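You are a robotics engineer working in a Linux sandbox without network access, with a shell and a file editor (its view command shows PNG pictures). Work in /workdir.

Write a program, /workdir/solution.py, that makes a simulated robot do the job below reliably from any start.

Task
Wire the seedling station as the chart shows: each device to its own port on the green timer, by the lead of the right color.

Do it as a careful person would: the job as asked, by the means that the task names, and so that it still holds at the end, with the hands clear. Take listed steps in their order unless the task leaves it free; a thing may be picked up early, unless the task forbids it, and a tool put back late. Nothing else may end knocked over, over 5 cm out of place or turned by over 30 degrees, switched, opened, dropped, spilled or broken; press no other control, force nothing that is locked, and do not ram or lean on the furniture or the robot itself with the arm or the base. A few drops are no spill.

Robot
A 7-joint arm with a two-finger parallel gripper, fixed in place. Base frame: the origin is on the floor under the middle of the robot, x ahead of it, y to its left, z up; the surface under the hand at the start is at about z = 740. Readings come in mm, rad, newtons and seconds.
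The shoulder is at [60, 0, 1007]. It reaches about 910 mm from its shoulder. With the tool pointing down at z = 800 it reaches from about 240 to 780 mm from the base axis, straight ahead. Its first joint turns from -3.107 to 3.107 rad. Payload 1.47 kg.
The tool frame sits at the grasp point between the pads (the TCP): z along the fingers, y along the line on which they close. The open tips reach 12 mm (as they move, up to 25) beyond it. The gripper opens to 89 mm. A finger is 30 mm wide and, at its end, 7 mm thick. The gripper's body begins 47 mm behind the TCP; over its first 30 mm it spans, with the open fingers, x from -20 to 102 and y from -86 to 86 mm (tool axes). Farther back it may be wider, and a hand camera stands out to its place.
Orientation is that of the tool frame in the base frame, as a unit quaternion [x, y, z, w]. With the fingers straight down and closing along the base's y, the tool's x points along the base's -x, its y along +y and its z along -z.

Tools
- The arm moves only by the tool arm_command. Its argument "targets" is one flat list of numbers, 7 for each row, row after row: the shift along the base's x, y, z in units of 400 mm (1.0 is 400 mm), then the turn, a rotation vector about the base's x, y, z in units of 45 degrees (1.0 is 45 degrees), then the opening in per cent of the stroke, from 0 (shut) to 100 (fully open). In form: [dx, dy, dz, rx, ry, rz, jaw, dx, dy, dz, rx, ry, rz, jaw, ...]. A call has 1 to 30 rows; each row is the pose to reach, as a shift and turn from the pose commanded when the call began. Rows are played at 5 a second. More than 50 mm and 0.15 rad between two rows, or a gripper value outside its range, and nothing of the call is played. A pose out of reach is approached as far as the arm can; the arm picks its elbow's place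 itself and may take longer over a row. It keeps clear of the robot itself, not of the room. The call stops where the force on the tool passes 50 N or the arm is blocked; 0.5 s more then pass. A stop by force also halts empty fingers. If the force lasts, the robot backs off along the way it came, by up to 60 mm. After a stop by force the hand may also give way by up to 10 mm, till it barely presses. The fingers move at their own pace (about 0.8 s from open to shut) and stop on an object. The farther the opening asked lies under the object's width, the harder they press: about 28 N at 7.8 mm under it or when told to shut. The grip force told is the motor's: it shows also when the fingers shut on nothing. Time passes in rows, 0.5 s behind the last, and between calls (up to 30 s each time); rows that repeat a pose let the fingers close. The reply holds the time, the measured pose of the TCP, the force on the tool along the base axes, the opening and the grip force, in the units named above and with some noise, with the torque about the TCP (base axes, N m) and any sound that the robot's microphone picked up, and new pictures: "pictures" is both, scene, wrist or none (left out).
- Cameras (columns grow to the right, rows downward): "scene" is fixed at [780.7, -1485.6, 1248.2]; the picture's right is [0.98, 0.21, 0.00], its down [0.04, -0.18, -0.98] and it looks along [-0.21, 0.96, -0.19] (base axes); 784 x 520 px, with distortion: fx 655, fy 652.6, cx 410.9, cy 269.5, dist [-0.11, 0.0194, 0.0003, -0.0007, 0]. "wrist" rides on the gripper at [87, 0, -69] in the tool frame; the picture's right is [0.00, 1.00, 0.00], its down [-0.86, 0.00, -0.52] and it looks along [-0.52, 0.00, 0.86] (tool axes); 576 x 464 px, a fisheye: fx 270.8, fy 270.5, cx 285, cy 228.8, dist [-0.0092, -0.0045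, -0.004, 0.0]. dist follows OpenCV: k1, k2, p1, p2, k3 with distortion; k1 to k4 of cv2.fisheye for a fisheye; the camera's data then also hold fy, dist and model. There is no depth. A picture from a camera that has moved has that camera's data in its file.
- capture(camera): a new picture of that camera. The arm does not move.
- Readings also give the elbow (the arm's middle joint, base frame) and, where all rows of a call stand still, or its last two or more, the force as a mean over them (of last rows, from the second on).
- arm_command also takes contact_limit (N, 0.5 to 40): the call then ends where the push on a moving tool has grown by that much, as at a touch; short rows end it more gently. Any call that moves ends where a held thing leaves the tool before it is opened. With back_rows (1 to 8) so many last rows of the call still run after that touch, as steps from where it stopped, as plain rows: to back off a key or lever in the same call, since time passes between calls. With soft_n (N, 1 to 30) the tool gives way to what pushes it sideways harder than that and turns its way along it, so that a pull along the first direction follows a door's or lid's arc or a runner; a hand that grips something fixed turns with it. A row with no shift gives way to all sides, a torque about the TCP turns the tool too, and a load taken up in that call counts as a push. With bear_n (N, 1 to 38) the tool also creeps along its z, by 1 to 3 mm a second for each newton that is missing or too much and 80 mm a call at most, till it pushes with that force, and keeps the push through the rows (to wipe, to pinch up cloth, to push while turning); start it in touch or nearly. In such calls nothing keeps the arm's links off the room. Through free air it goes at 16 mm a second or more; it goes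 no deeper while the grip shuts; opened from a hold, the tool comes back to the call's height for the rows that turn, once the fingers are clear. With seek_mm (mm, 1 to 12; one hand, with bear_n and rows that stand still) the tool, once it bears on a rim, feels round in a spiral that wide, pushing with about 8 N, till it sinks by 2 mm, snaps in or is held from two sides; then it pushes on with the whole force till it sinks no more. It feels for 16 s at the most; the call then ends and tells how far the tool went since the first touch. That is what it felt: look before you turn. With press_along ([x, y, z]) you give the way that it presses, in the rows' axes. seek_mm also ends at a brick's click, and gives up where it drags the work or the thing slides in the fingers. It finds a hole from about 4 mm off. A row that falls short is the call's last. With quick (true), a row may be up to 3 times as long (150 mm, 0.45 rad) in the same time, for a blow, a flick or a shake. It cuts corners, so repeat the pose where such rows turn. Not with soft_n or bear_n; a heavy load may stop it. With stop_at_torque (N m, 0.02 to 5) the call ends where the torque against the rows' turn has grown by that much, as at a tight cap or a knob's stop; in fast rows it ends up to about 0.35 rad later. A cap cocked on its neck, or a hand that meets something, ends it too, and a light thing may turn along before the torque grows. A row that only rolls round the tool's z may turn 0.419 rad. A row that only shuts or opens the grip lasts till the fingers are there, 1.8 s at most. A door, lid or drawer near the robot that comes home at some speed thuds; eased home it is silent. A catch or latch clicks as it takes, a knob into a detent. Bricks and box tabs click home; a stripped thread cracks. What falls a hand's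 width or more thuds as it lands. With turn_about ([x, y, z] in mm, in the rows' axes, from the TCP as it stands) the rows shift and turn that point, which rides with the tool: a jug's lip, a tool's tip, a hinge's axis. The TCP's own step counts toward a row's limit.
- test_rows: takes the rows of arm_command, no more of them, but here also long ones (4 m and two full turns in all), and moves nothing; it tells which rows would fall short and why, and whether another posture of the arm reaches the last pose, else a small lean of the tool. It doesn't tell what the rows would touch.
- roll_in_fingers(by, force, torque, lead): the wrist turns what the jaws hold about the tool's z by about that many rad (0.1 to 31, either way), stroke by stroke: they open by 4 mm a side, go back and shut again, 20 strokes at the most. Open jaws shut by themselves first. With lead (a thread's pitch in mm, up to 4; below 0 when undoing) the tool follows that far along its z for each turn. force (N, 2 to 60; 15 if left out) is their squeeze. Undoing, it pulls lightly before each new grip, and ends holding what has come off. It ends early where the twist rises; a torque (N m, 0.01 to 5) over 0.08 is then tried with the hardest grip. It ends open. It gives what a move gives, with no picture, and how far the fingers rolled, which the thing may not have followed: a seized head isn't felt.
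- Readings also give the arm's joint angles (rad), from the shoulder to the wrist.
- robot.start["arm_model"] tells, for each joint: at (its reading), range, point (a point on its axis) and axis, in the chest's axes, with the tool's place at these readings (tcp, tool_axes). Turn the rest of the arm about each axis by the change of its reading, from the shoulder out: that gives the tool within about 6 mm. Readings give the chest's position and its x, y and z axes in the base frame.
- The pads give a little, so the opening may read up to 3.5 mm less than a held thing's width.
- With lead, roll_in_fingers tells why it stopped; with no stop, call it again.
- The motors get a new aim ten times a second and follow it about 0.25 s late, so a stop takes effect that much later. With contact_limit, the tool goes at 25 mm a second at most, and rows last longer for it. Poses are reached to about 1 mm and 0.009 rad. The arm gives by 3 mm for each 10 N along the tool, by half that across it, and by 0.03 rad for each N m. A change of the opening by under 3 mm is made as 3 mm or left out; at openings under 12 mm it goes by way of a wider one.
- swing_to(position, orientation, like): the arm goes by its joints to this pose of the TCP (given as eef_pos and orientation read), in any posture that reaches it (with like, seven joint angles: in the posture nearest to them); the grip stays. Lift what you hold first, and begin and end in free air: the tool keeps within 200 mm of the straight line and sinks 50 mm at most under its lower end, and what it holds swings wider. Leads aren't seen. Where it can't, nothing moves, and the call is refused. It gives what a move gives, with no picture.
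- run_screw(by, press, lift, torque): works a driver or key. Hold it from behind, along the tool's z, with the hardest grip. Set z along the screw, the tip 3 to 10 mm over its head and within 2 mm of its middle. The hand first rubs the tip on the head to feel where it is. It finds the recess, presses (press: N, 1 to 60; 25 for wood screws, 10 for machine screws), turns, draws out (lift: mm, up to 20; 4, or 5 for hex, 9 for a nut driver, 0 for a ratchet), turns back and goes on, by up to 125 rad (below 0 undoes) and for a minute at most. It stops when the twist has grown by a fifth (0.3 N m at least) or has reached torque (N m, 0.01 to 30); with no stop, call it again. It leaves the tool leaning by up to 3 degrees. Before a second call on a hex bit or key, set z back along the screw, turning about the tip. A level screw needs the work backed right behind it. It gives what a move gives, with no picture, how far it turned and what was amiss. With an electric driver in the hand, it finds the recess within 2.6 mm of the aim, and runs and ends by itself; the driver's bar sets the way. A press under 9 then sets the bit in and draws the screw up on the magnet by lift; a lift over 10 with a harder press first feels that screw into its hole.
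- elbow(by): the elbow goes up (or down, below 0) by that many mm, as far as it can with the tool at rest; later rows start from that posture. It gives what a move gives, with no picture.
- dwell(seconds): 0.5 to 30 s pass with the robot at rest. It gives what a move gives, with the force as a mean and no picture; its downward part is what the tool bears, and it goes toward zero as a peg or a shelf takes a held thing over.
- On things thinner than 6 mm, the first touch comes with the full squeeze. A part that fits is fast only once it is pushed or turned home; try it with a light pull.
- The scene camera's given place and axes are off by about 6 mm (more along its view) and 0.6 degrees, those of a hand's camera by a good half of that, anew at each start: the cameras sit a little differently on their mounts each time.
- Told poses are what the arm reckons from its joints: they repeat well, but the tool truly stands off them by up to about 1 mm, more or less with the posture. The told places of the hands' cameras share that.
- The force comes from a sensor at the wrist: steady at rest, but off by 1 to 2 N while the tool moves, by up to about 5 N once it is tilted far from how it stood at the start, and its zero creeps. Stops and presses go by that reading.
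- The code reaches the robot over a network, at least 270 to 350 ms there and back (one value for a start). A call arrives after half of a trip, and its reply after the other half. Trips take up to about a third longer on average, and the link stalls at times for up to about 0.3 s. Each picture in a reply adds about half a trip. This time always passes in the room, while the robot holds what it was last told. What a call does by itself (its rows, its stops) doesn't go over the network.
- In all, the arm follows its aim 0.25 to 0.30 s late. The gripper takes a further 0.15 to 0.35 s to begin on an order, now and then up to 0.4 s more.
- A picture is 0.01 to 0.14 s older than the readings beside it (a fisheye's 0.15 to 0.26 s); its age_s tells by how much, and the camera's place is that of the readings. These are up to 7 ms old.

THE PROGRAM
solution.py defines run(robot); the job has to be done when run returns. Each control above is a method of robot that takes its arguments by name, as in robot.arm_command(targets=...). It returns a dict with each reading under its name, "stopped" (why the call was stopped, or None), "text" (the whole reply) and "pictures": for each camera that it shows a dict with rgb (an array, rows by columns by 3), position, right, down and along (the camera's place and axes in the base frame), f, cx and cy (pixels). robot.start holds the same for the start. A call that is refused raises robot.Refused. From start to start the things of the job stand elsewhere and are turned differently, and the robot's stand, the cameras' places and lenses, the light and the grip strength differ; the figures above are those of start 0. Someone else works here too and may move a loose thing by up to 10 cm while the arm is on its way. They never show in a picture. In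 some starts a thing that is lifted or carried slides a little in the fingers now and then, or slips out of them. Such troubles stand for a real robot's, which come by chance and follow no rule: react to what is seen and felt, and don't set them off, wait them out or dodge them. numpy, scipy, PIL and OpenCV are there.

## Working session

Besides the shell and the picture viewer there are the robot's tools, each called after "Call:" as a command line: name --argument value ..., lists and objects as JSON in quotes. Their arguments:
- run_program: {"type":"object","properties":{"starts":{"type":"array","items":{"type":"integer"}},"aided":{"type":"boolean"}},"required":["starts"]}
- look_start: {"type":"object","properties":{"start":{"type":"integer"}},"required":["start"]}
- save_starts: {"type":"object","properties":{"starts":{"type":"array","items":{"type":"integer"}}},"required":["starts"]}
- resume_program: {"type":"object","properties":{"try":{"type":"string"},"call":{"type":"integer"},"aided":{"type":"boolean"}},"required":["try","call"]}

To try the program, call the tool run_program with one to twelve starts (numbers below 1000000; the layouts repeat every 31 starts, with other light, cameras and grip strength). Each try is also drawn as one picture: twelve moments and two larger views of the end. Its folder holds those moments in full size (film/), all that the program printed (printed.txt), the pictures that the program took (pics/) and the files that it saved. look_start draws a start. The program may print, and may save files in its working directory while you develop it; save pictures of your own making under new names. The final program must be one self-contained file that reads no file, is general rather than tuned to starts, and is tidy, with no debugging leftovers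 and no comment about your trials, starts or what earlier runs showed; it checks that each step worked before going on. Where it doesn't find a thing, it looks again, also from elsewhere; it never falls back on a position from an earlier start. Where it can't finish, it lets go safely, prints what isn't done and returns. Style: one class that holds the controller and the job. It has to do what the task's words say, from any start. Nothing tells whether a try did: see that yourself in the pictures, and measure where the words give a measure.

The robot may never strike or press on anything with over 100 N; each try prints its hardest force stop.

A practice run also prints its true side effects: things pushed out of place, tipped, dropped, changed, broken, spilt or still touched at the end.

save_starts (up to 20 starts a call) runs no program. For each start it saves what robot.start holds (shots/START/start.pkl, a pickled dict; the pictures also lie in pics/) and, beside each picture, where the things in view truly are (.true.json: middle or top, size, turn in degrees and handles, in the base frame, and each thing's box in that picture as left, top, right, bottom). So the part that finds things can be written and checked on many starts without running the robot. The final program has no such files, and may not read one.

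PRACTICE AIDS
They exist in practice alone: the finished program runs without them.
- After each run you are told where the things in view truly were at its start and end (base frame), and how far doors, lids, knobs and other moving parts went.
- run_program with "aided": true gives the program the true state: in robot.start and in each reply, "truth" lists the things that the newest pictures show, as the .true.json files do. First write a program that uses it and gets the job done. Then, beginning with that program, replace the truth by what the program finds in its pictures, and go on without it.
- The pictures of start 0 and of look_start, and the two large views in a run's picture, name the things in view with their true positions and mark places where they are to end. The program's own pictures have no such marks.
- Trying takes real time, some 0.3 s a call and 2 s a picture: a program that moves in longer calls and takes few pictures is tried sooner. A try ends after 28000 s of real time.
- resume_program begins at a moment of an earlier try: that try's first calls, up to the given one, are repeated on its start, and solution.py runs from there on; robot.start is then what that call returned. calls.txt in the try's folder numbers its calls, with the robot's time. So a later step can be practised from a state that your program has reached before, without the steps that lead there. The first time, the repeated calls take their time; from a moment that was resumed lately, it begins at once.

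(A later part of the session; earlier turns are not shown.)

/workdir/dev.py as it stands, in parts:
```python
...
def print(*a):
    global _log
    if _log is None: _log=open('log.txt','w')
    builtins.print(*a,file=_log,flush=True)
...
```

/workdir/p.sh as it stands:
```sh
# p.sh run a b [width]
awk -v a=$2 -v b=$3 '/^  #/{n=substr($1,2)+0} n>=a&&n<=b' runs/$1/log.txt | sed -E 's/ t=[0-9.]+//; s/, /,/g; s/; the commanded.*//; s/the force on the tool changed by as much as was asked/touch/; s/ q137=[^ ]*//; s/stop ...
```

```bash
cd /workdir && cat parts/30_station.py parts/40_leads.py
```

```text
    # ------------------------------------------------------------------ the station

    def guess_station(self, shot):
        """Fits the colours of the row of boxes to a picture: (score, [x, y, yaw])."""
        view = self.view(shot, station=np.zeros(3))
        image = cv2.GaussianBlur(view.rgb.astype(np.float32), (0, 0), 1.0) + 6
        r, g, b = np.log(image).transpose(2, 0, 1)
        light, above = image.mean(2), self.above
        wood = above(r - b, 0.35, 0.08) * above(r - g, 0.05, 0.04) * above(light, 45, 8)
        green = above(g - r, 0.18, 0.05) * above(g - b, 0.1, 0.05)
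        blue = above(b - r, 0.45, 0.1) * above(b - g, 0.1, 0.05)
        white = above(0.4, abs(r - b), 0.06) * above(0.18, abs(r - g), 0.04) * above(light, 85, 10)
        dark = above(65, light, 8) * above(light, 10, 2) * (1 - green) * (1 - blue)
        across = np.linspace(-100, 100, 9)
        parts = [(green, 3.0, self.grid([6, 40, 74], across, [114])),
                 (green, 1.0, self.grid([0], across, [8, 40])),
                 (blue, 1.5, self.grid([6, 40, 74], [-183, -157, -131], [75])),
                 (white, 1.5, self.grid([6, 35, 74], [183, 157, 131], [75])),
                 (dark, 1.0, self.grid([6, 30, 54], [210, 236, 262], [75])),
                 (dark, 0.5, self.grid([5, 25], [-210, -236, -262], [75])),
                 (wood, 2.0, self.grid([-12, -80], np.linspace(-260, 260, 12), [0]))]

        def scores(guesses):
            x, y, yaw = guesses.T[:, :, None]
            cos, sin = np.cos(np.radians(yaw)), np.sin(np.radians(yaw))
            total = 0.0
            for mask, weight, points in parts:
                u, v, h = points.reshape(-1, 3).T
                placed = np.stack([x + cos * u - sin * v, y + sin * u + cos * v, 0 * x + h], -1)
                total = total + weight * self.sample(view, mask, placed).mean(1)
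            return total

        rays = self.rays(view, 6.0 * np.argwhere(green[::6, ::6] > 0.6)[:, ::-1])
        rays = rays[rays[:, 2] < -0.1]
        seeds = (view.eye + rays * (114 - view.eye[2]) / rays[:, 2:])[:, :2]
        seeds = 25 * np.unique(np.round(seeds[np.hypot(*seeds.T) < 900] / 25), axis=0)
        if not len(seeds):
            return 0.0, np.zeros(3)
        guesses = np.array([[*(seed - 40 * self.heading(yaw)), yaw] for seed in seeds
                            for yaw in self.direction(seed) + np.arange(-50, 51, 6)])
        steps = self.grid(*[np.arange(-2, 3)] * 3).reshape(-1, 3) * [1, 1, 0.23]
        results = []
        for guess in guesses[np.argsort(-scores(guesses))[:5]]:
            for size in (12, 6, 3, 1.5):
                near = scores(guess + size * steps)
                guess = guess + size * steps[near.argmax()]
            results.append((near.max(), guess))
        return max(results, key=lambda result: result[0])

    def find_sockets(self, view, names, span):
        """The pixels of those sockets that show as rings within span mm of their places."""
        pitch, size = 0.4, 15
        y, x = np.mgrid[-size:size + 1, -size:size + 1] * pitch
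        radius = np.hypot(x, y)
        disc = radius < 6
        shapes = [disc, x, y] + [np.exp(-0.5 * ((radius - r) / 0.6) ** 2) for r in np.arange(0, 6.1, 0.75)]
        basis = np.linalg.qr(np.array([(shape * disc).ravel() for shape in shapes]).T)[0]
        kernels = basis.T.reshape(-1, *disc.shape).astype(np.float32)
        grey = view.rgb.astype(np.float32).mean(2)
        ticks = np.arange(-span - 6, span + 6.1, pitch)
        found = {}
        for name in names:
            points = self.grid([0], self.SOCKETS[name] + ticks, self.SOCKET_HEIGHT + ticks)[0]
            patch = self.sample(view, grey, points)
            patch -= patch.mean()
            energy = [cv2.filter2D(patch, -1, kernel) ** 2 for kernel in kernels]
            total = cv2.filter2D(patch * patch, -1, disc.astype(np.float32)) - sum(energy[:3])
            roundness = (sum(energy[3:]) / (total + 2.0 * disc.sum()))[size:-size, size:-size]
            peak = np.array(np.unravel_index(roundness.argmax(), roundness.shape))
            if roundness.max() > 0.7 and peak.min() > 0 and peak.max() < len(roundness) - 1:
                near = roundness[peak[0] - 1:peak[0] + 2, peak[1] - 1:peak[1] + 2]
                shift = [(a - c) / (2 * (a - 2 * b + c)) for a, b, c in (near[:, 1], near[1])]
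                point = points[tuple(peak + size)] + np.r_[0, shift] * pitch
                found[name] = self.project(view, point)
        return found

    def socket_place(self, name):
        return np.array([0.0, self.SOCKETS[name], self.SOCKET_HEIGHT])

    def fit_station(self, sightings):
        """Fits the station's place and the camera's mount to (shot, sockets) pairs.

        Returns how many sockets then lie where they were seen.
        """
        guess = self.station.copy()

        def misses(x):
            return np.vstack([
                self.project(self.view(shot, x[:3], x[3:]), np.array([*map(self.socket_place, found)]))
                - np.array([*found.values()]) for shot, found in sightings if found])

        def residuals(x):
            return np.r_[misses(x).ravel() / 0.5, (x[:3] - guess) / [30, 30, 5], x[3:6] / 0.005, x[6:] / [3, 3, 6]]

        x = np.r_[self.station, self.mount]
        for loss in ("soft_l1", "cauchy"):
            x = least_squares(residuals, x, loss=loss, f_scale=2.0, x_scale="jac").x
        self.station, self.mount = x[:3], x[3:]
        return int((np.linalg.norm(misses(x), axis=1) < 1.5).sum())

    def find_station(self):
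        """Finds the station by its colours, then measures it by its sockets."""
        score, guess = self.guess_station(self.robot.start["pictures"]["wrist"])
        for bearing in (20, -25, 60, -60):
            if score > 6.0:
                break
            pose = np.r_[self.SHOULDER[:2] + 330 * self.heading(bearing), 340, bearing + 15, 0, 0]
            self.move(self.wound(pose))
            score, guess = self.guess_station(self.look().shot)
        if score <= 6.0:
            return False
        self.station = guess
        for _ in range(3):
            side = 1 if self.aim()[3] - self.bearing(self.aim()) > 180 else -1
            overview = self.look(self.pulled_in([-100, side * 60, 170, -side * 10, 5, 0]))
            score, guess = self.guess_station(overview.shot)
            if score > 6.0:
                self.station = guess
            sightings = []
            for v, h, yaw, span in ((30, 95, -15, 14), (170, 80, -5, 6), (-40, 85, -35, 5), (-170, 80, 20, 5)):
                view = self.look(self.pulled_in([-90, side * v, h, side * yaw, 10, 0]))
                sightings.append((view.shot, self.find_sockets(view, self.SOCKETS, span)))
                if len(sightings[0][1]) < 3:
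                    break
                matched = self.fit_station(sightings)
            else:
                if matched >= 12:
                    return True
        return False

    # ------------------------------------------------------------------ seeing the leads

    @staticmethod
    def behind(eye, points, boxes):
        """Which points are hidden from the eye by one of the boxes."""
        way = (points - eye)[..., None, :] + 1e-9
        low, high = (boxes[:, 0::2] - eye) / way, (boxes[:, 1::2] - eye) / way
        enter, leave = np.minimum(low, high).max(-1), np.maximum(low, high).min(-1)
        return ((enter < leave) & (leave > 0) & (enter < 1)).any(-1)

    def in_sight(self, view, points):
        """Which points show well in the picture that was just taken."""
        pose = self.measured()
        turn = self.tool_turn(pose).as_matrix()
        eye, local = ((p - pose[:3]) @ turn + [0, 0, self.GRIP_DEPTH] for p in (view.eye, points))
        fingers = self.hand_solids(self.reply["opening"])[1]
        pixels, way = self.project(view, points), points - view.eye
        distance = np.linalg.norm(way, axis=-1)
        return ((pixels > 2).all(-1) & (pixels < np.array(view.rgb.shape[1::-1]) - 3).all(-1)
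                & (way @ view.axes[2] > 0.48 * distance) & (distance < np.minimum(480, -2.2 * way[..., 2]))
                & ~self.behind(eye, local, fingers)
                & ~self.behind(view.eye, points, self.solids()))

    def colour_masks(self, view, points, seen):
        """Where each lead's colour stands out from the wood, on a grid of points a mm apart."""
        rgb = cv2.GaussianBlur(self.sample(view, view.rgb, points).astype(np.float32), (0, 0), 0.7)
        r, g, b = np.log(rgb + 8).transpose(2, 0, 1)
        tones = np.dstack([r - g, g - b, g - 4.0])
        tones[~seen] = np.median(tones[seen], axis=0) if seen.any() else 0
        wood = cv2.medianBlur(np.clip(128.5 + 80 * tones[::3, ::3], 0, 255).astype(np.uint8), 25)
        wood = (cv2.resize(wood.astype(np.float32), seen.shape[::-1]) - 128) / 80
        redder, yellower, lighter = (tones - wood).transpose(2, 0, 1)
        bluer, above = -redder - yellower, self.above
        chart = (points[..., 0] > self.CHART_ZONE[0, 0]) & (points[..., 1] < self.CHART_ZONE[0, 3])
        masks = {"red": above(redder, 0.33, 0.05),
                 "blue": above(bluer, 0.6, 0.08) * above(-lighter - redder, 0.25, 0.05) * above(b - r, -0.2, 0.05),
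                 "yellow": above(yellower, 0.26, 0.035) * above(lighter, -0.45, 0.05),
                 "white": (above(bluer, 0.24, 0.035) * above(lighter - yellower, 0.25, 0.06)
                           * above(lighter + redder, -0.2, 0.05) * ~chart)}
        return {colour: mask * seen for colour, mask in masks.items()}

    def map_table(self, view):
        """The table from above, a pixel to the mm: what is seen, and where each lead's colour is."""
        u0, u1, v0, v1 = self.BENCH
        points = self.grid(np.arange(u0, u1), np.arange(v0, v1), [self.CORD_RADIUS])[:, :, 0]
        seen = cv2.resize(self.in_sight(view, points[1::3, 1::3]).astype(np.uint8),
                          points.shape[1::-1], interpolation=cv2.INTER_NEAREST) > 0
        colours = self.colour_masks(view, points, seen)
        disc = cv2.getStructuringElement(cv2.MORPH_ELLIPSE, (13, 13))
        thick = [cv2.morphologyEx(mask, cv2.MORPH_OPEN, disc) for mask in colours.values()]
        return SimpleNamespace(eye=view.eye, seen=seen, points=points[..., :2], colours=colours,
                               taken=np.max([*colours.values()], axis=0), thick=np.max(thick, axis=0))

    def plug_gap(self, view, name, colour):
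        """How far the plug in a socket stands out, seen from above its back end; inf if none of its colour is in."""
        us, vs = np.arange(-7.0, -100, -1), np.arange(-60.0, 61)
        points = self.grid(us, self.SOCKETS[name] + vs, [self.SOCKET_HEIGHT])[:, :, 0]
        mask = self.colour_masks(view, points, np.ones(points.shape[:2], bool))[colour][:, abs(vs) < 15]
        body = np.median(mask[(us < -16) & (us > -28)], axis=0)
        columns = np.flatnonzero(body > max(0.1, np.sort(body)[-9] / 2))
        if len(columns) < 10:
            return np.inf
        sides = [mask[us <= -28][:, side].mean(1) / body[side].mean() for side in (columns[1:3], columns[-3:-1])]
        return np.minimum.accumulate(np.minimum(np.min(sides, axis=0) / 0.8, 1)).sum() - 4

    def outline(self, eye, plug, points):
        """How far points of the table's map lie outside a plug (u, v, yaw) as the eye sees it."""
        along = self.heading(plug[2])
        axes = np.array([along, [-along[1], along[0]]])
        local, local_eye = (points - plug[:2]) @ axes.T, axes @ (eye[:2] - plug[:2])
        distance = np.inf
        for back, front, half, heights in self.PLUG_SHAPE:
            for height in heights:
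                share = (height - self.CORD_RADIUS) / (eye[2] - self.CORD_RADIUS)
                x, y = np.moveaxis(local + share * (local_eye - local), -1, 0)
                distance = np.minimum(distance, np.maximum(np.maximum(back - x, x - front), abs(y) - half))
        return distance

    def on_map(self, layer, points):
        """A layer of the table's map at some points."""
        cells = np.moveaxis(points - self.BENCH[::2], -1, 0)
        return ndimage.map_coordinates(layer, cells, order=1, output=float)

    def tail(self, table, colour, plug):
        """How surely a cord leaves the back of a plug: 0 for none, 0.5 where that is hidden."""
        along = self.heading(plug[2])
        back, side = np.meshgrid(np.arange(20.0, 46, 2), np.linspace(-1, 1, 9))
        points = plug[:2] - back[..., None] * along + (side * (back - 12) / 5)[..., None] * [-along[1], along[0]]
        points = points + (points - table.eye[:2]) * 4 / table.eye[2]
        hidden = 1 - self.on_map(table.seen, points)
        return (self.on_map(table.colours[colour], points) + 0.5 * hidden).max(0).mean()

    def fit_plug(self, table, colour, cell):
        """Fits a plug's outline to the colour round a cell of the map."""
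        window = tuple(slice(max(0, i - 42), i + 43, 2) for i in cell)
        mask, seen, points = table.colours[colour][window], table.seen[window], table.points[window]
        middle = table.points[tuple(cell)]
        middle = middle + (table.eye[:2] - middle) * 6 / table.eye[2]

        def match(plug):
            distance = self.outline(table.eye, plug, points) - np.clip(plug[3], -0.5, 2.5)
            inside, near = self.above(-distance, 0, 0.4), self.above(-distance, -6, 0.5)
            common = (inside * mask).sum()
            return common / ((inside * (0.5 + 0.5 * seen)).sum() + (near * mask).sum() - common)

        def merit(plug):
            return match(plug) + 0.3 * self.tail(table, colour, plug)

        starts = [np.r_[middle + shift * self.heading(yaw), yaw, 1.0]
                  for yaw in range(0, 360, 15) for shift in (-5, 0, 5)]
        starts.sort(key=merit, reverse=True)
        other_way = next(start for start in starts if abs(self.wrap(start[2] - starts[0][2])) > 120)
        steps = np.vstack([np.zeros(4), np.diag([2, 2, 7, 0.7])])
        fits = [minimize(lambda plug: -match(plug), start, method="Nelder-Mead",
                         options={"initial_simplex": start + steps, "xatol": 0.2, "fatol": 0.002}).x
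                for start in (starts[0], other_way)]
        second, best = sorted(fits, key=merit)
        return SimpleNamespace(colour=colour, place=best[:3], match=match(best), sure=merit(best) - merit(second),
                               tail=self.tail(table, colour, best), fresh=True)

    def find_plugs(self, table, colour):
        """The loose plugs of a colour, the best match first."""
        fill = cv2.GaussianBlur(table.colours[colour].astype(np.float32), (0, 0), 6)
        cells = np.argwhere((fill > 0.5) & (fill == ndimage.maximum_filter(fill, 17)))
        cells = sorted(cells, key=lambda cell: -fill[tuple(cell)])[:6]
        plugs = [self.fit_plug(table, colour, cell) for cell in cells]
        return self.distinct(plug for plug in plugs if plug.match > 0.58 and plug.tail > 0.35)

    @staticmethod
    def distinct(plugs):
        kept = []
        for plug in sorted(plugs, key=lambda plug: -plug.match):
            if all(np.hypot(*(plug.place - other.place)[:2]) > 17 for other in kept):
                kept.append(plug)
        return kept

    def find_cord(self, table, colour):
        """Straight bits of a lead's cord, as (u, v, yaw)."""
        points = table.points[table.colours[colour] > 0.6]
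        bits = []
        for seed in points[np.unique(points // 14, axis=0, return_index=True)[1]]:
            near = points[np.linalg.norm(points - seed, axis=1) < 16]
            if len(near) > 50:
                spread, axes = np.linalg.eigh(np.cov(near.T))
                if spread[0] < 9 and spread[1] > 55:
                    bits.append(np.r_[near.mean(0), self.direction(axes[:, 1])])
        return np.reshape(bits, (-1, 3))

    def survey(self, pose, colour, jaw):
        """Maps the table from a pose, and brings what is known of the cords and of a lead's plugs up to date."""
        table = self.map_table(self.look(pose, jaw=jaw))
        for name, mask in table.colours.items():
            cells, counts = np.unique(table.points[mask > 0.6] // 7, axis=0, return_counts=True)
            old = self.cords[name]
            self.cords[name] = np.vstack([old[self.on_map(table.seen, old) < 0.5], 7 * cells[counts > 8] + 3.5])
        around = 18 * self.grid([-1, 0, 1], [-1, 0, 1], [0]).reshape(-1, 3)[:, :2]
        unseen = [SimpleNamespace(**{**vars(plug), "fresh": False}) for plug in self.plugs
                  if self.on_map(table.seen, plug.place[:2] + around).min() < 0.5]
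        self.plugs = self.distinct(self.find_plugs(table, colour) + unseen)[:self.loose_ends(colour)]
        if self.plugs:
            self.last_seen[colour] = self.plugs[0].place[:2]
        return table

    def lead_length(self, colour):
        port, device = self.CHART[colour]
        return abs(self.SOCKETS[port] - self.SOCKETS[device]) + 270

    def loose_ends(self, colour):
        return 2 - list(self.seated.values()).count(colour)

    def tails(self, colour):
        """Where a lead's cord leaves its seated plugs."""
        return [np.array([-42.0, self.SOCKETS[name]]) for name in self.seated if self.seated[name] == colour]

    def along_cord(self, colour, starts, ends):
        """The lengths of cord from some points of a lead to others; gaps count threefold."""
        nodes = np.vstack([starts, ends, self.cords[colour]])
        steps = cdist(nodes, nodes) + 1e-6
        lengths = dijkstra(np.where(steps < 16, steps, 3 * steps - 32), indices=range(len(starts)))
        return lengths[:, len(starts):len(starts) + len(ends)]

    def hidden_plug(self, colour):
        """A guess at a plug that doesn't show: just beyond the far end of its cord."""
        points = self.cords[colour]
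        points = points[(cdist(points, points) < 25).sum(1) > 3]
        if len(points) < 10:
            return None
        starts = [plug.place[:2] for plug in self.plugs] + self.tails(colour)
        lengths = self.along_cord(colour, starts or [points[points[:, 0].argmin()]], points)
        end = points[lengths.min(0).argmax()]
        yaw = self.direction(end - points[np.linalg.norm(points - end, axis=1) < 45].mean(0))
        return SimpleNamespace(colour=colour, place=np.r_[end + 25 * self.heading(yaw), yaw], match=0.0, fresh=False)
```

```bash
cd /workdir && cat parts/50_grips.py; cat dev.py; cat ph.py
```

```text
    # ------------------------------------------------------------------ choosing a grip

    def tip_height(self, pose, jaw):
        """The grip point's height when, turned as in a pose, the finger tips touch the table."""
        slope = abs(self.tool_turn(pose).as_matrix()[2])
        return slope @ [15, jaw / 2 + 7, self.TIP_DEPTH - self.GRIP_DEPTH]

    def grip_pose(self, point, turn, jaw, lift):
        """The pose of a grip with the tips that far off the table, and the hand's room on the way to it."""
        pose = np.r_[point, 0, turn]
        pose[2] = self.tip_height(pose, jaw) + lift
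        way = (pose, self.backed(pose, self.HOVER / 2), self.backed(pose, self.HOVER))
        room = np.inf if all(map(self.in_reach, way[::2])) else 0.0
        for step in way:
            room = room and min(room, self.clearance(step, jaw))
        return pose, room

    def direct_pose(self, place, jaw=28.0, lift=1.2):
        """The best way to hold a plug (u, v, yaw) for plugging it in, as (cost, pose), or None."""
        point = place[:2] - self.SETBACK * self.heading(place[2])
        for tilt in (self.TILT, self.TILT + 5, self.TILT - 5):
            pose, room = self.grip_pose(point, (place[2], tilt, 0), jaw, lift)
            if room > 5:
                return abs(tilt - self.TILT) / 10 + 10 / room, pose
        return None

    def footprint(self, point, yaw, jaw):
        """Points of the table, a mm apart, over which the fingers land and shut."""
        along = self.heading(yaw)
        local = self.grid(np.arange(-16, 17), np.arange(-jaw / 2 - 7.5, jaw / 2 + 8), [0]).reshape(-1, 3)[:, :2]
        return point + local @ [along, [-along[1], along[0]]]

    def clutter(self, table, plug, point, yaw, jaw):
        """What else lies under the fingers at a plug, in sq. mm: flat on the table, and as high as the plug."""
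        points = self.footprint(point, yaw, jaw)
        distance = self.outline(table.eye, plug.place, points)
        taken, thick = (self.on_map(layer, points) > 0.6 for layer in (table.taken, table.thick))
        across = self.on_map(table.taken - table.colours[plug.colour], points) > 0.8
        return (taken & (distance > 3.5)).sum(), (thick & (distance > 3.5)).sum() + (across & (distance < -3)).sum()

    def new_grip(self, kind, plug, pose, jaw, cost, leash=0.0):
        """A grip, whose cost includes the way to it and its earlier failures."""
        change = self.backed(self.wound(pose), self.HOVER) - self.aim()
        way = np.hypot(*change[:2]) + 0.5 * abs(change[3:]).sum()
        cost += min(way / 20, 1.2 + way / 600)
        for failed, weight in self.failures:
            apart, askew = np.hypot(*(pose - failed.pose)[:2]), abs(self.wrap(2 * (pose - failed.pose)[3])) / 2
            if failed.kind == kind and (apart < 35 if kind == "cord" else apart < 12 and askew < 20):
                cost += weight
        return SimpleNamespace(kind=kind, plug=plug, pose=pose, jaw=jaw, cost=cost, leash=leash, way=None)

    def direct_grips(self, table, plug):
        """Grips from which a plug can go straight into a socket. The tips stay above cords that lie by it."""
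        point = plug.place[:2] - self.SETBACK * self.heading(plug.place[2])
        for jaw in (32.0, 26.0, 21.0) if plug.match > 0.62 else ():
            flat, high = self.clutter(table, plug, point, plug.place[2], jaw)
            found = high < 15 and self.direct_pose(plug.place, jaw, 1.2 if flat < 8 else 4.8)
            if found:
                cost = found[0] + (32 - jaw) / 12 + 0.8 * (flat >= 8) + 5 * (0.85 - plug.match)
                yield self.new_grip("direct", plug, found[1], jaw, cost)

    def plug_grips(self, table, plug, thorough):
        """Grips that serve only to move a plug: by one end, askew, or leaning away from the station."""
        leans = sorted((abs(tilt) / 30 + abs(roll) / 10, tilt, roll)
                       for tilt, roll in product(range(-24, 25, 6), repeat=2))
        holds = [(0, 0), (0, -25), (0, 25), (0, -50), (0, 50), (-18, 0), (18, 0)]
        for (shift, skew), back in product(holds, (0, 180)) if plug.match > 0.6 else ():
            point = plug.place[:2] + shift * self.heading(plug.place[2])
            yaw, jaw = plug.place[2] + skew + back, 26.0 + abs(skew) / 2
            flat, high = self.clutter(table, plug, point, yaw, jaw)
            for cost, tilt, roll in leans if high < (60 if thorough else 15) else ():
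                if abs(roll) + abs(skew) / 4 + 12 * (flat >= 8) > 25:
                    continue
                pose, room = self.grip_pose(point, (yaw, tilt, roll), jaw, 0.8 if flat < 8 else 4.5)
                if room > (3 if thorough else 6):
                    cost += 4 + abs(skew) / 25 + abs(shift) / 15 + high / 20 + (flat >= 8) + 12 / room
                    yield self.new_grip("plug", plug, pose, jaw, cost)
                    break

    def cord_grips(self, table, plugs, thorough):
        """Grips on a cord, by which its plugs can be drawn into the open."""
        colour = plugs[0].colour
        bits = self.find_cord(table, colour)
        leashes = self.along_cord(colour, [plug.place[:2] for plug in plugs], bits[:, :2])
        for bit, index, leash in zip(bits, leashes.argmin(0), leashes.min(0)):
            aloft = any(np.hypot(*(bit[:2] - tail)) < 70 for tail in self.tails(colour))
            if aloft or not 50 < leash < self.lead_length(colour) - 120:
                continue
            for skew, lean in product((0, -35, 35), (0, 10, 20)):
                jaw = 22.0 + abs(skew) / 2.5
                points = self.footprint(bit[:2], bit[2] + skew, jaw)
                beside = abs((points - bit[:2]) @ self.heading(bit[2] + 90)) > 7
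                clutter = (self.on_map(table.taken, points[beside]) > 0.6).sum()
                options = []
                for back, tilt in product((0, 180), {lean, -lean}) if clutter < (150 if thorough else 12) else ():
                    pose, room = self.grip_pose(bit[:2], (bit[2] + skew + back, tilt, 0), jaw, 0.0)
                    if room > 6:
                        cost = 6 + abs(leash - 70) / 100 + abs(skew) / 30 + lean / 10 + 12 / room + clutter / 30
                        options.append(self.new_grip("cord", plugs[index], pose, jaw, cost, leash))
                yield from options
                if options:
                    break

    def rakes(self, plug, others):
        """Ways to slide a plug out of a corner, with the shut fingers slanting down beyond it or onto its top."""
        for turn, roll in product(range(0, 360, 10), (30, -30, 45, -45)) if plug.match > 0.6 else ():
            askew = abs(self.wrap(2 * turn)) / 2
            if askew > 40:
                continue
            yaw = plug.place[2] + turn
            outward = self.heading(yaw - np.sign(roll) * 90)
            end = plug.place + np.r_[60 * outward, 0]
            if end[0] < self.BENCH[0] + 60 or any(np.hypot(*(end - other.place)[:2]) < 40 for other in others):
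                continue
            for beyond, lift in ((21 + askew / 5, 8), (14 + askew / 5, 13), (6, 16)):
                pose, room = self.grip_pose(plug.place[:2] - beyond * outward, (yaw, 0, roll), 0.0, lift)
                goal = self.shifted(pose, *70 * outward)
                if room > 3 and self.room_along([pose, goal], 0.0) > 3:
                    cost = 6 + lift / 4 + askew / 30 + 8 / room + 3 * (not self.direct_pose(end))
                    grip = self.new_grip("rake", plug, pose, 0.0, cost)
                    grip.way = [goal]
                    yield grip
                    break

    def choose_grip(self, table, colour, thorough):
        """The best grip on a lead, with the way to move it unless it serves to plug it in; or None."""
        plugs = list(self.plugs)
        guess = len(plugs) < self.loose_ends(colour) and self.hidden_plug(colour)
        if guess and (thorough or (guess.place[0] > 30 and abs(guess.place[1]) < 325)):
            plugs.append(guess)
        grips = [grip for plug in plugs for grip in self.direct_grips(table, plug)]
        stuck = [plug for plug in plugs if not any(grip.plug is plug and grip.cost < 6 for grip in grips)]
        helps = [grip for plug in stuck for grip in self.plug_grips(table, plug, thorough)]
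        # A plug that only its cord can draw out of a corner comes first, while that cord lies in the open.
        cornered = [plug for plug in stuck if not self.direct_pose(plug.place)
                    and not any(grip.plug is plug for grip in helps)]
        for grip in grips:
            grip.cost += 2.5 * any(abs(plug.place[1]) < abs(grip.plug.place[1]) for plug in plugs)
            grip.cost += max(0, 16 - 4 * self.drags) * any(plug is not grip.plug for plug in cornered)
        if stuck and min([grip.cost for grip in grips], default=np.inf) > 8.5:
            helps += self.cord_grips(table, plugs, thorough)
            for plug, kind in product(stuck, ("plug", "cord")):
                alike = [grip for grip in helps if grip.plug is plug and grip.kind == kind]
                if alike:
                    grip = min(alike, key=lambda grip: grip.cost)
                    cost, grip.way = self.plan_drag(grip, [other for other in plugs if other is not plug])
                    grip.cost += cost
                    grips += [grip] if grip.way else []
            for plug in stuck:
                grips += self.rakes(plug, [other for other in plugs if other is not plug])
        return min(grips, key=lambda grip: grip.cost, default=None)

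    def trail(self, start, goals, place, leash):
        """Where a plug (u, v, yaw) ends that trails behind the hand, and how much it rubs along the station."""
        places, rubs = np.tile(place[:2], (len(goals), 1)), np.zeros(len(goals))
        for share in np.linspace(0, 1, 21)[1:]:
            cord = places - (start[:2] + share * (goals - start[:2])) + 1e-6
            places = places - cord * np.maximum(0, 1 - leash / np.linalg.norm(cord, axis=1))[:, None]
            rubs += np.maximum(0, 20 - self.distance_to(self.SOLIDS, np.c_[places, np.full(len(places), 5)]))
        if leash:
            return np.c_[places, self.direction(places - goals)], rubs
        yaw = place[2] + self.wrap(2 * (start[3] - place[2])) / 2
        return np.c_[places, np.full(len(places), yaw)], rubs

    def plan_drag(self, grip, others):
        """How to move a grip so that its plug, and the lead's other one, lie in the open: (cost, way)."""
        start, place, colour = self.wound(grip.pose), grip.plug.place, grip.plug.colour
        goals = self.grid(np.arange(-200, 130, 25), np.arange(-550, 551, 25), [0]).reshape(-1, 3)[:, :2]
        lengths = np.linalg.norm(goals - start[:2], axis=1)
        keep = (lengths > 30) & (lengths < 300)
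        for tail in self.tails(colour):
            slack = max(np.hypot(*(start[:2] - tail)) + 20, self.lead_length(colour) - grip.leash - 130)
            keep &= np.linalg.norm(goals - tail, axis=1) < slack
        goals, lengths = goals[keep], lengths[keep]

        span = place[:2] - start[:2]
        ends, rubs = self.trail(start, goals, place, min(grip.leash, 1.1 * np.hypot(*span)))
        turns = self.wrap(ends[:, 2] - self.direction(span)) * (grip.leash > 0)
        cords = np.vstack([(1e4, 0), *(self.cords[other] for other in self.CHART if other != colour)])
        own = np.vstack([(1e4, 0), self.cords[colour]])
        costs = (lengths / 200 + rubs / 60 + abs(turns) / 90
                 + np.maximum(0, 30 - cdist(ends[:, :2], cords).min(1)) / 12
                 + np.maximum(0, 25 - cdist(ends[:, :2], own).min(1)) / 12 * (grip.leash == 0)
                 + np.maximum(0, 25 - cdist((goals + start[:2]) / 2, cords).min(1)) / 30
                 + np.maximum(0, 45 - np.linalg.norm(ends[:, :2] - place[:2], axis=1)) / 10
                 + np.maximum(0, self.BENCH[0] + 75 - ends[:, 0]) / 8
                 + np.maximum(0, abs(ends[:, 1]) - 520) / 8)
        outcomes = [ends]
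        for other in others:
            # A lead is stiff: held near its bend, it moves as a whole, and its plugs close up.
            whole = grip.leash > 0.2 * self.lead_length(colour)
            reach = 1.05 * np.hypot(*(other.place[:2] - start[:2]))
            outcomes.append(self.trail(start, goals, other.place, reach)[0] if whole
                            else np.tile(other.place, (len(goals), 1)))
            gaps = np.linalg.norm((outcomes[-1] - ends)[:, :2], axis=1)
            across = self.heading((self.direction(span) if grip.leash else place[2]) + 90)
            toward = (goals - start[:2]) @ across * np.sign((other.place - place)[:2] @ across)
            costs += np.maximum(0, (30 if whole else 55) - gaps) / 6 + np.maximum(0, toward) / 50

        @lru_cache(maxsize=None)
        def is_cornered(*cell):
            return not self.direct_pose(np.multiply(cell, (8, 8, 12)))

        best = (np.inf, None)
        lifted = self.backed(start, max(0.0, self.DRAG_HEIGHT - start[2]))
        errors = np.array([(0, 0, 0), (20, 0, 15), (20, 0, -15), (0, 20, 0), (0, -20, 0)])
        for i in np.argsort(costs):
            if costs[i] >= best[0]:
                break
            goal = self.within_stops(np.r_[goals[i], lifted[2], start[3] + turns[i], start[4], 0], 0)
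            cost = costs[i] + sum(weight * is_cornered(*np.round(end / (8, 8, 12)))
                                  for weight, outcome in zip((1.2, 0.6), outcomes) for end in outcome[i] + errors)
            halfway = np.r_[(lifted[:4] + goal[:4]) / 2, lifted[4:]]
            way = [lifted, halfway, goal, self.shifted(goal, dh=8 - goal[2])]
            if cost < best[0] and self.room_along(way, 32.0) > min(6, self.clearance(lifted, 32.0) - 1):
                best = (cost, way[:3])
        return best

import pickle, time, builtins, numpy as np
_log=None
def print(*a):
    global _log
    if _log is None: _log=open('log.txt','w')
    builtins.print(*a,file=_log,flush=True)
class Spy:
    """Logs each call of the robot."""
    def __init__(s,robot):
        s._r=robot; s.start=robot.start; s.Refused=robot.Refused; s.n=0; s.log=[]
    def __getattr__(s,name):
        f=getattr(s._r,name)
        def g(**k):
            o=f(**k); s.n+=1
            extra=[l for l in o['text'].split('\n') if not l.startswith(('chest','elbow','joints allow','t:','eef_pos','orientation','force','mean force','torque','opening','finger_force','joint angles'))]
            job=getattr(s,'job',None)
            if 'eef_pos' in o and job is not None:
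                from scipy.spatial.transform import Rotation
                m=job.to_pose(np.array(o['eef_pos']),Rotation.from_quat(o['orientation'])); m[3]=job.wrap(m[3])
                F=job.station_frame()[1].inv().apply(o.get('mean force',o['force']))
                if o.get('pictures') and o.get('truth'):
                    org,fr=job.station_frame()
                    extra.append('TRUE '+' '.join(f"{t['name'][0]}{np.round(fr.inv().apply(np.array(t['centre'])-org)).astype(int).tolist()}/{job.wrap(t['yaw']+90-job.station[2]):.0f}/{t.get('tilt')}".replace(' ','') for t in o['truth'] if t['name'].endswith('plug')))
                print(f"  #{s.n} {name[:4]} t={o['t']} at={m.round(1).tolist()} F={F.round(1).tolist()} w={o['opening']} q137={o['joint angles'][0]:.1f},{o['joint angles'][2]:.1f},{o['joint angles'][6]:.1f}",'PIC' if o.get('pictures') else '',' | '.join(x[:250] for x in extra))
            else: print(f'  #{s.n} {name}',o['text'][:300])
            return o
        return g
def instrument(cls):
    import sys; sys.modules[cls.__module__].print=print
    class Dev(cls):
        def __init__(s,robot):
            spy=Spy(robot); super().__init__(spy); spy.job=s; s._seen=set(); s._keep=[]
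        def view(s,shot=None,station=None,mount=None):
            v=super().view(shot,station,mount)
            if station is None and id(v.shot) not in s._seen:
                s._seen.add(id(v.shot)); s._keep.append(v.shot)
                d=dict(shot=v.shot,station=s.station.copy(),mount=s.mount.copy(),jaw=s.jaw,truth=s.reply.get('truth'),seated=dict(s.seated),pose=s.measured(),reply={k:x for k,x in s.reply.items() if k!='pictures'})
                pickle.dump(d,open(f'view_{s.robot.n:03d}.pkl','wb'))
            return v
        def choose_grip(s,table,colour,*a,**k):
            t=time.process_time(); g=super().choose_grip(table,colour,*a,**k)
            print('GRIP',colour,'->',g and (colour,g.kind,g.pose.round(1).tolist(),g.jaw,'cost %.1f'%g.cost,'plug',g.plug.place.round(1).tolist(),'m%.2f s%.2f'%(g.plug.match,getattr(g.plug,'sure',0)))+((round(g.leash),'to',g.way[-1][[0,1,3]].round().tolist()) if g.way else ()),'cpu %.1f'%(time.process_time()-t),[p.place.round().tolist()+[round(float(p.match),2)] for p in s.plugs]); return g
    def wrap(name):
        f=getattr(cls,name)
        def g(s,*a,**k):
            print('>>',name); r=f(s,*a,**k); print('<<',name,r if isinstance(r,(bool,np.bool_,str,list,dict)) else ''); return r
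        setattr(Dev,name,g)
    for n in ('find_station','take','rake','plug_in','push_home','lay_aside','grip_anew','set_down','inspect','reseat','insert'):
        if hasattr(cls,n): wrap(n)
    return Dev
import sys,re,numpy as np
for d in sys.argv[1:]:
    rows=[];out=[];on=False;pre=None
    for l in open(d+'/log.txt'):
        m=re.search(r'#(\d+) arm_ .*at=(\[.*?\]) F=(\[.*?\]) w=(\S+)',l)
        if m and 'TRUE' in l: pre=(m,l)
        if l.startswith('>> push_home'): rows=[];on=True
        elif l.startswith('<< push_home'):
            on=False; P=np.array([r[1] for r in rows]);F=np.array([r[2] for r in rows]); at=np.array(eval(pre[0][2]))
            T=[(np.array(eval(a)),b,c) for a,b,c in re.findall(r'[a-z](\[-?\d+,-?\d+,-?\d+\])/(-?\d+)/(\d+)',pre[1])]
            t=min(T,key=lambda t:np.linalg.norm(t[0]-at[:3])) if T else None
            k=F[:,0].argmin()
            out.append(f"#{rows[0][0]} v{at[1]:.0f} t{at[4]:.0f} r{at[5]:.0f} {'OK' if 'True' in l else 'NO'} F{-F[k,0]:.0f} u{P[0,0]:.0f}>{P[k,0]:.0f}>{P[:,0].max():.0f} h{P[0,2]:.0f}>{P[k,2]:.0f}"+(f" plug{(t[0]-[at[0],at[1],0]).round().astype(int).tolist()}/{t[1]}/{t[2]}".replace(', ',',') if t else ''))
        elif on and m: rows.append((m[1],eval(m[2]),eval(m[3])))
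    print(d); print('\n'.join(out))
```

```bash
cd /workdir && echo 23 > call.txt && sh p.sh 020_start37 20 32 220; python ph.py runs/020_start37
```

```text
#20 at=[-54.6,157.1,69.6,0.2,15.1,-0.3] F=[-0.0,-0.1,-0.3] w=15.8  
#21 at=[-54.5,158.2,69.0,-0.3,14.4,0.2] F=[-0.1,-0.1,0.0] w=15.8  
#22 at=[-46.4,157.7,41.4,0.2,15.0,-0.4] F=[-0.0,-0.1,0.0] w=15.8  
>> insert
#23 at=[-41.7,157.2,41.4,-0.3,14.9,0.3] F=[0.1,-0.2,-0.0] w=15.8 PIC TRUE r[180,-278,8]/-6/90 r[175,-325,8]/-6/90 y[-36,157,40]/-0/93 y[-106,254,8]/64/90 b[39,-429,8]/26/90 b[60,-471,8]/26/90 w[38,448,8]/-27/90 w[16,405,
>> push_home
#24 at=[-28.7,156.6,40.0,0.1,15.0,-0.3] F=[1.3,-1.6,-0.5] w=15.8  stopped in row 7: touch
#25 at=[-29.8,156.5,40.2,0.1,14.8,-0.3] F=[1.6,-2.0,-1.5] w=15.8  
#26 at=[-29.9,156.6,40.1,-0.0,14.8,0.1] F=[-2.8,-2.3,-0.6] w=15.8  
#27 at=[-28.7,156.5,40.1,0.2,14.8,0.0] F=[-6.1,-2.5,0.9] w=15.8  
#28 at=[-27.8,156.5,40.4,0.4,14.6,-0.0] F=[-8.1,-1.9,0.3] w=15.8  
#29 at=[-27.1,156.3,40.4,0.2,14.5,-0.1] F=[-10.8,-1.0,-0.3] w=15.8  
#30 at=[-26.5,156.5,40.5,0.1,14.4,-0.1] F=[-14.1,-0.9,1.2] w=15.8  
#31 at=[-23.2,156.5,40.4,0.2,14.8,-0.1] F=[-12.8,-0.0,-1.2] w=15.8  heard: snap
#32 at=[-23.1,156.7,40.5,-0.1,14.7,0.4] F=[0.7,-2.6,-1.8] w=15.8  
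<< push_home True
runs/020_start37
#24 v157 t15 r0 OK F14 u-29>-26>-23 h40>40 plug[6,0,40]/-0/93
#60 v25 t15 r8 OK F21 u-30>-26>-22 h41>41 plug[6,0,40]/-0/93
#111 v-78 t20 r2 OK F28 u-32>-28>-22 h45>46 plug[8,0,39]/-0/98
#153 v236 t15 r20 OK F11 u-32>-27>-24 h41>41 plug[8,1,40]/-0/90
#185 v-157 t15 r-0 OK F19 u-30>-26>-23 h42>43 plug[6,0,40]/-0/90
#221 v-26 t15 r-0 OK F8 u-28>-26>-23 h42>42 plug[6,0,41]/-0/90
#250 v78 t15 r0 OK F35 u-31>-27>-22 h40>40 plug[7,-1,39]/-0/98
#285 v-235 t15 r-12 OK F21 u-31>-26>-24 h42>42 plug[6,-1,38]/-0/95
```

Call:
resume_program --try "020_start37" --call 23 --aided true

```text
start 37: the program ran to its end; ended at 289 s after 129 calls; force stops 0; side effects: yellow lead a is still touched; picture: runs/021_start37/film.png
truly, at the start (base frame, mm): red lead middle [570.0, 164.0, 742.0]; red plug middle [649.0, 300.0, 748.0], turned -51.0 degrees; red plug middle [679.0, 263.0, 748.0], turned -51.0 degrees; yellow lead middle [68.0, 628.0, 742.0]; yellow plug middle [163.0, 694.0, 748.0], turned -71.0 degrees; yellow plug middle [179.0, 649.0, 748.0], turned -71.0 degrees; blue lead middle [643.0, -20.0, 743.0]; blue plug middle [656.0, 93.0, 748.0], turned -19.0 degrees; blue plug middle [701.0, 78.0, 748.0], turned -19.0 degrees; white lead middle [-103.0, 642.0, 742.0]; white plug middle [34.0, 711.0, 748.0], turned -72.0 degrees; white plug middle [49.0, 665.0, 748.0], turned -72.0 degrees
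truly, at the end (base frame, mm): red lead middle [570.0, 164.0, 742.0]; red plug middle [649.0, 300.0, 748.0], turned -51.0 degrees; red plug middle [679.0, 263.0, 748.0], turned -51.0 degrees; yellow lead middle [123.0, 370.0, 758.0]; yellow plug middle [186.0, 452.0, 787.0], turned -45.0 degrees; yellow plug middle [72.0, 473.0, 748.0], turned 29.0 degrees; blue lead middle [643.0, -20.0, 743.0]; blue plug middle [656.0, 93.0, 748.0], turned -19.0 degrees; blue plug middle [701.0, 78.0, 748.0], turned -19.0 degrees; white lead middle [-103.0, 642.0, 742.0]; white plug middle [34.0, 711.0, 748.0], turned -72.0 degrees; white plug middle [49.0, 665.0, 748.0], turned -72.0 degrees; seedling flat middle [377.0, 754.0, 779.0], turned -45.0 degrees
```

```bash
cd /workdir && cat runs/021_start37/exp.txt
```

```text
t: 78.3
eef_pos: [180.1, 445.7, 801.0]
orientation: [-0.378, 0.917, 0.052, 0.119]
force: [0.0, -0.2, 0.0]
mean force: [0.23, -0.07, -0.01]
torque: [0.03, 0.0, 0.0]
opening: 15.8
finger_force: 27.7
joint angles: [1.225, 0.169, 0.082, 2.454, -0.452, 0.319, -2.204]
elbow: [90.0, 97.0, 1287.2]
joints allow a turn about the tool's z of: [5.934, -0.873]
chest position: [0.1, 0.1, 1007.0]
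chest axes: [[1.0, 0.0, 0.0], [0.0, 1.0, 0.0], [0.0, 0.0, 1.0]]
extra 0 dh 0 true 93: [u-29.4 h-0.6 F-1,-1 M23,-44] [u-29.4 h-0.8 F3,-0 M-5,-8] [u-28.7 h-0.8 F6,-0 M-3,-2] [u-27.9 h-0.9 F8,0 M-10,-6] [u-27.3 h-0.9 F11,-0 M10,-12]
extra 0 dh 4 true 93: [u-31.7 h-0.2 F0,-0 M2,4] [u-31.7 h0.1 F4,0 M-40,8] [u-31.7 h0.1 F9,3 M-47,2] [u-31.7 h0.1 F12,1 M-74,7]
extra 0 dh -4 true 93: [u-31.4 h0.0 F0,0 M-2,14] [u-31.6 h-0.1 F3,0 M6,3] [u-31.6 h-0.1 F10,3 M18,6] [u-31.6 h-0.2 F12,1 M55,6]
extra 0 dh 6 true 93: [u-31.5 h-0.4 F0,0 M22,-9] [u-31.5 h-0.5 F4,-0 M-38,-2] [u-31.5 h-0.3 F9,1 M-73,-1] [u-31.5 h-0.4 F13,3 M-94,-7]
extra 0 dh -6 true 93: [u-31.4 h-0.2 F1,-0 M22,-15] [u-31.4 h-0.5 F3,-0 M23,-9] [u-31.4 h-0.4 F9,1 M50,-0] [u-31.4 h-0.2 F13,3 M73,-3]
extra 0 dh 9 true 93: [u-31.5 h-0.5 F0,0 M-6,0] [u-31.4 h-0.7 F5,1 M-37,-2] [u-31.4 h-0.7 F9,1 M-73,2] [u-31.2 h-0.6 F12,1 M-127,2]
extra 0 dh -9 true 93: [u-31.4 h-0.2 F1,0 M-6,6] [u-31.3 h0.1 F4,0 M34,8] [u-31.2 h-0.1 F9,2 M51,-1] [u-31.2 h0.0 F11,1 M98,-15] [u-31.3 h-0.1 F16,2 M136,-2]
extra 6 dh 0 true 101: [u-29.6 h-0.7 F-1,-3 M21,7] [u-29.5 h-0.5 F3,-1 M14,16] [u-28.7 h-0.5 F7,0 M37,-4] [u-28.6 h-0.5 F11,2 M20,-10] [u-28.4 h-0.1 F14,1 M41,-32] [u-28.4 h-0.4 F18,2 M53,-30]
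extra -6 dh 0 true 89: [u-31.4 h-0.8 F0,0 M-52,6] [u-30.2 h-0.6 F2,-1 M1,-6] [u-28.4 h-0.4 F5,0 M-22,-14] [u-27.8 h-0.4 F7,-1 M17,5] [u-26.8 h-0.7 F10,-0 M-6,-2] [u-26.4 h-0.6 F12,-0 M-10,-13] [u-23.8 h-0.6 F14,-0 M-58,-9] [u-21.9 h-1.0 F13,-2 M-53,-49] SNAP
extra 12 dh 0 true 107: [u-30.6 h-0.4 F-0,0 M-21,-24] [u-29.5 h-0.2 F2,-1 M-17,-13] [u-28.9 h-0.3 F6,0 M-30,-10] [u-29.0 h-0.2 F9,1 M-34,-18] [u-29.0 h-0.1 F14,2 M-10,-22] [u-28.6 h0.0 F18,3 M-3,-17] [u-28.1 h0.3 F20,0 M27,-17] [u-28.1 h0.2 F25,2 M40,-124]
extra -12 dh 0 true 83: [u-30.8 h-0.0 F-0,-0 M-14,-12] [u-29.6 h-0.6 F2,-1 M17,-13] [u-28.4 h-0.7 F4,-2 M-27,-16] [u-27.8 h-0.9 F8,-0 M-29,-27] [u-27.8 h-0.9 F10,1 M-35,-21] [u-27.2 h-0.9 F16,2 M-84,-16] [u-27.0 h-0.8 F18,1 M-82,-32] [u-26.9 h-1.0 F20,1 M-81,-29] [u-26.1 h-0.9 F24,1 M-113,-53]
extra 18 dh 0 true 112: [u-29.7 h-0.1 F-0,1 M-23,-10] [u-29.4 h0.5 F2,1 M-6,-12] [u-28.5 h0.3 F5,0 M13,-3] [u-28.6 h0.5 F9,1 M3,-19] [u-28.5 h0.4 F12,0 M31,-16] [u-28.5 h0.5 F15,0 M45,-28] [u-28.3 h0.4 F21,2 M43,7] [u-28.2 h0.8 F23,1 M33,-39]
extra -18 dh 0 true 76: [u-27.8 h-0.6 F-1,-2 M1,-38] [u-27.8 h-0.6 F3,-1 M-11,-11] [u-27.5 h-0.7 F7,1 M-19,-9] [u-27.4 h-0.7 F10,1 M-23,-8] [u-27.3 h-1.0 F13,-0 M-55,-19] [u-26.9 h-0.9 F17,2 M-88,7] [u-27.0 h-0.9 F21,2 M-105,-56] [u-27.0 h-0.9 F24,1 M-97,-78]
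```

```bash
cd /workdir && cat > t12.py <<'EOF'
import sys,re,glob,numpy as np
res=[]
for d in sorted(glob.glob('runs/01[0-9]_*')+glob.glob('runs/020_*')):
    try: L=open(d+'/log.txt').read().split('\n')
    except: continue
    on=False
    for l in L:
        m=re.search(r'#(\d+) arm_ .*at=(\[.*?\]) F=(\[.*?\]) w=(\S+)',l)
        if m and not on: pre=eval(m[3])
        if l.startswith('>> push_home'): rows=[];on=True
        elif l.startswith('<< push_home'):
            on=False; R=np.array(rows[1:-1]); 
            if len(R)<2: continue
            k=np.flatnonzero(R[:,1]>16)
            if len(k): res.append((round(R[k[0],0]-R[0,0],1),'True' in l,d[5:],int(R[0,2]),round(R[:,1].max()),round(R[R[:,1].argmax(),0]-R[0,0],1),R[0,0]))
        elif on and m: rows.append((eval(m[2])[0],pre[0]-eval(m[3])[0],int(m[1])))
res.sort()
ok=[r for r in res if r[1]]; print(len(ok)); print(*ok[:12],sep='\n')
print('fail'); print(*[r for r in res if not r[1] and r[2]!='020_start40'],sep='\n')
EOF
python t12.py | sed 's/np.float64//g' | cut -c1-100
```

```text
216
((2.2), True, '015_start7', 424, 28, (3.4), (-26.7))
((2.6), True, '011_start19', 392, 20, (3.0), (-29.7))
((2.8), True, '014_start29', 292, 24, (4.0), (-29.4))
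((2.8), True, '014_start5', 207, 21, (3.2), (-29.0))
((2.9), True, '014_start26', 298, 24, (3.5), (-27.7))
((2.9), True, '014_start5', 310, 24, (4.1), (-26.7))
((2.9), True, '020_start37', 251, 35, (5.3), (-32.1))
((3.0), True, '014_start29', 25, 21, (3.5), (-29.1))
((3.0), True, '015_start7', 30, 21, (3.8), (-30.1))
((3.1), True, '012_start20', 228, 23, (3.9), (-29.4))
((3.1), True, '014_start19', 58, 22, (3.8), (-32.5))
((3.1), True, '014_start19', 253, 18, (3.1), (-29.4))
fail
((1.2), False, '015_start7', 535, 39, (4.9), (-30.0))
((2.3), False, '011_start19', 71, 37, (4.2), (-32.3))
((2.6), False, '012_start4', 217, 37, (4.6), (-31.2))
((2.6), False, '012_start4', 253, 36, (4.0), (-31.6))
((3.3), False, '012_start10', 359, 36, (4.2), (-28.0))
((5.0), False, '012_start10', 317, 37, (5.8), (-29.8))
((5.9), False, '012_start10', 394, 38, (7.8), (-31.4))
((6.8), False, '012_start10', 280, 37, (7.7), (-31.2))
```

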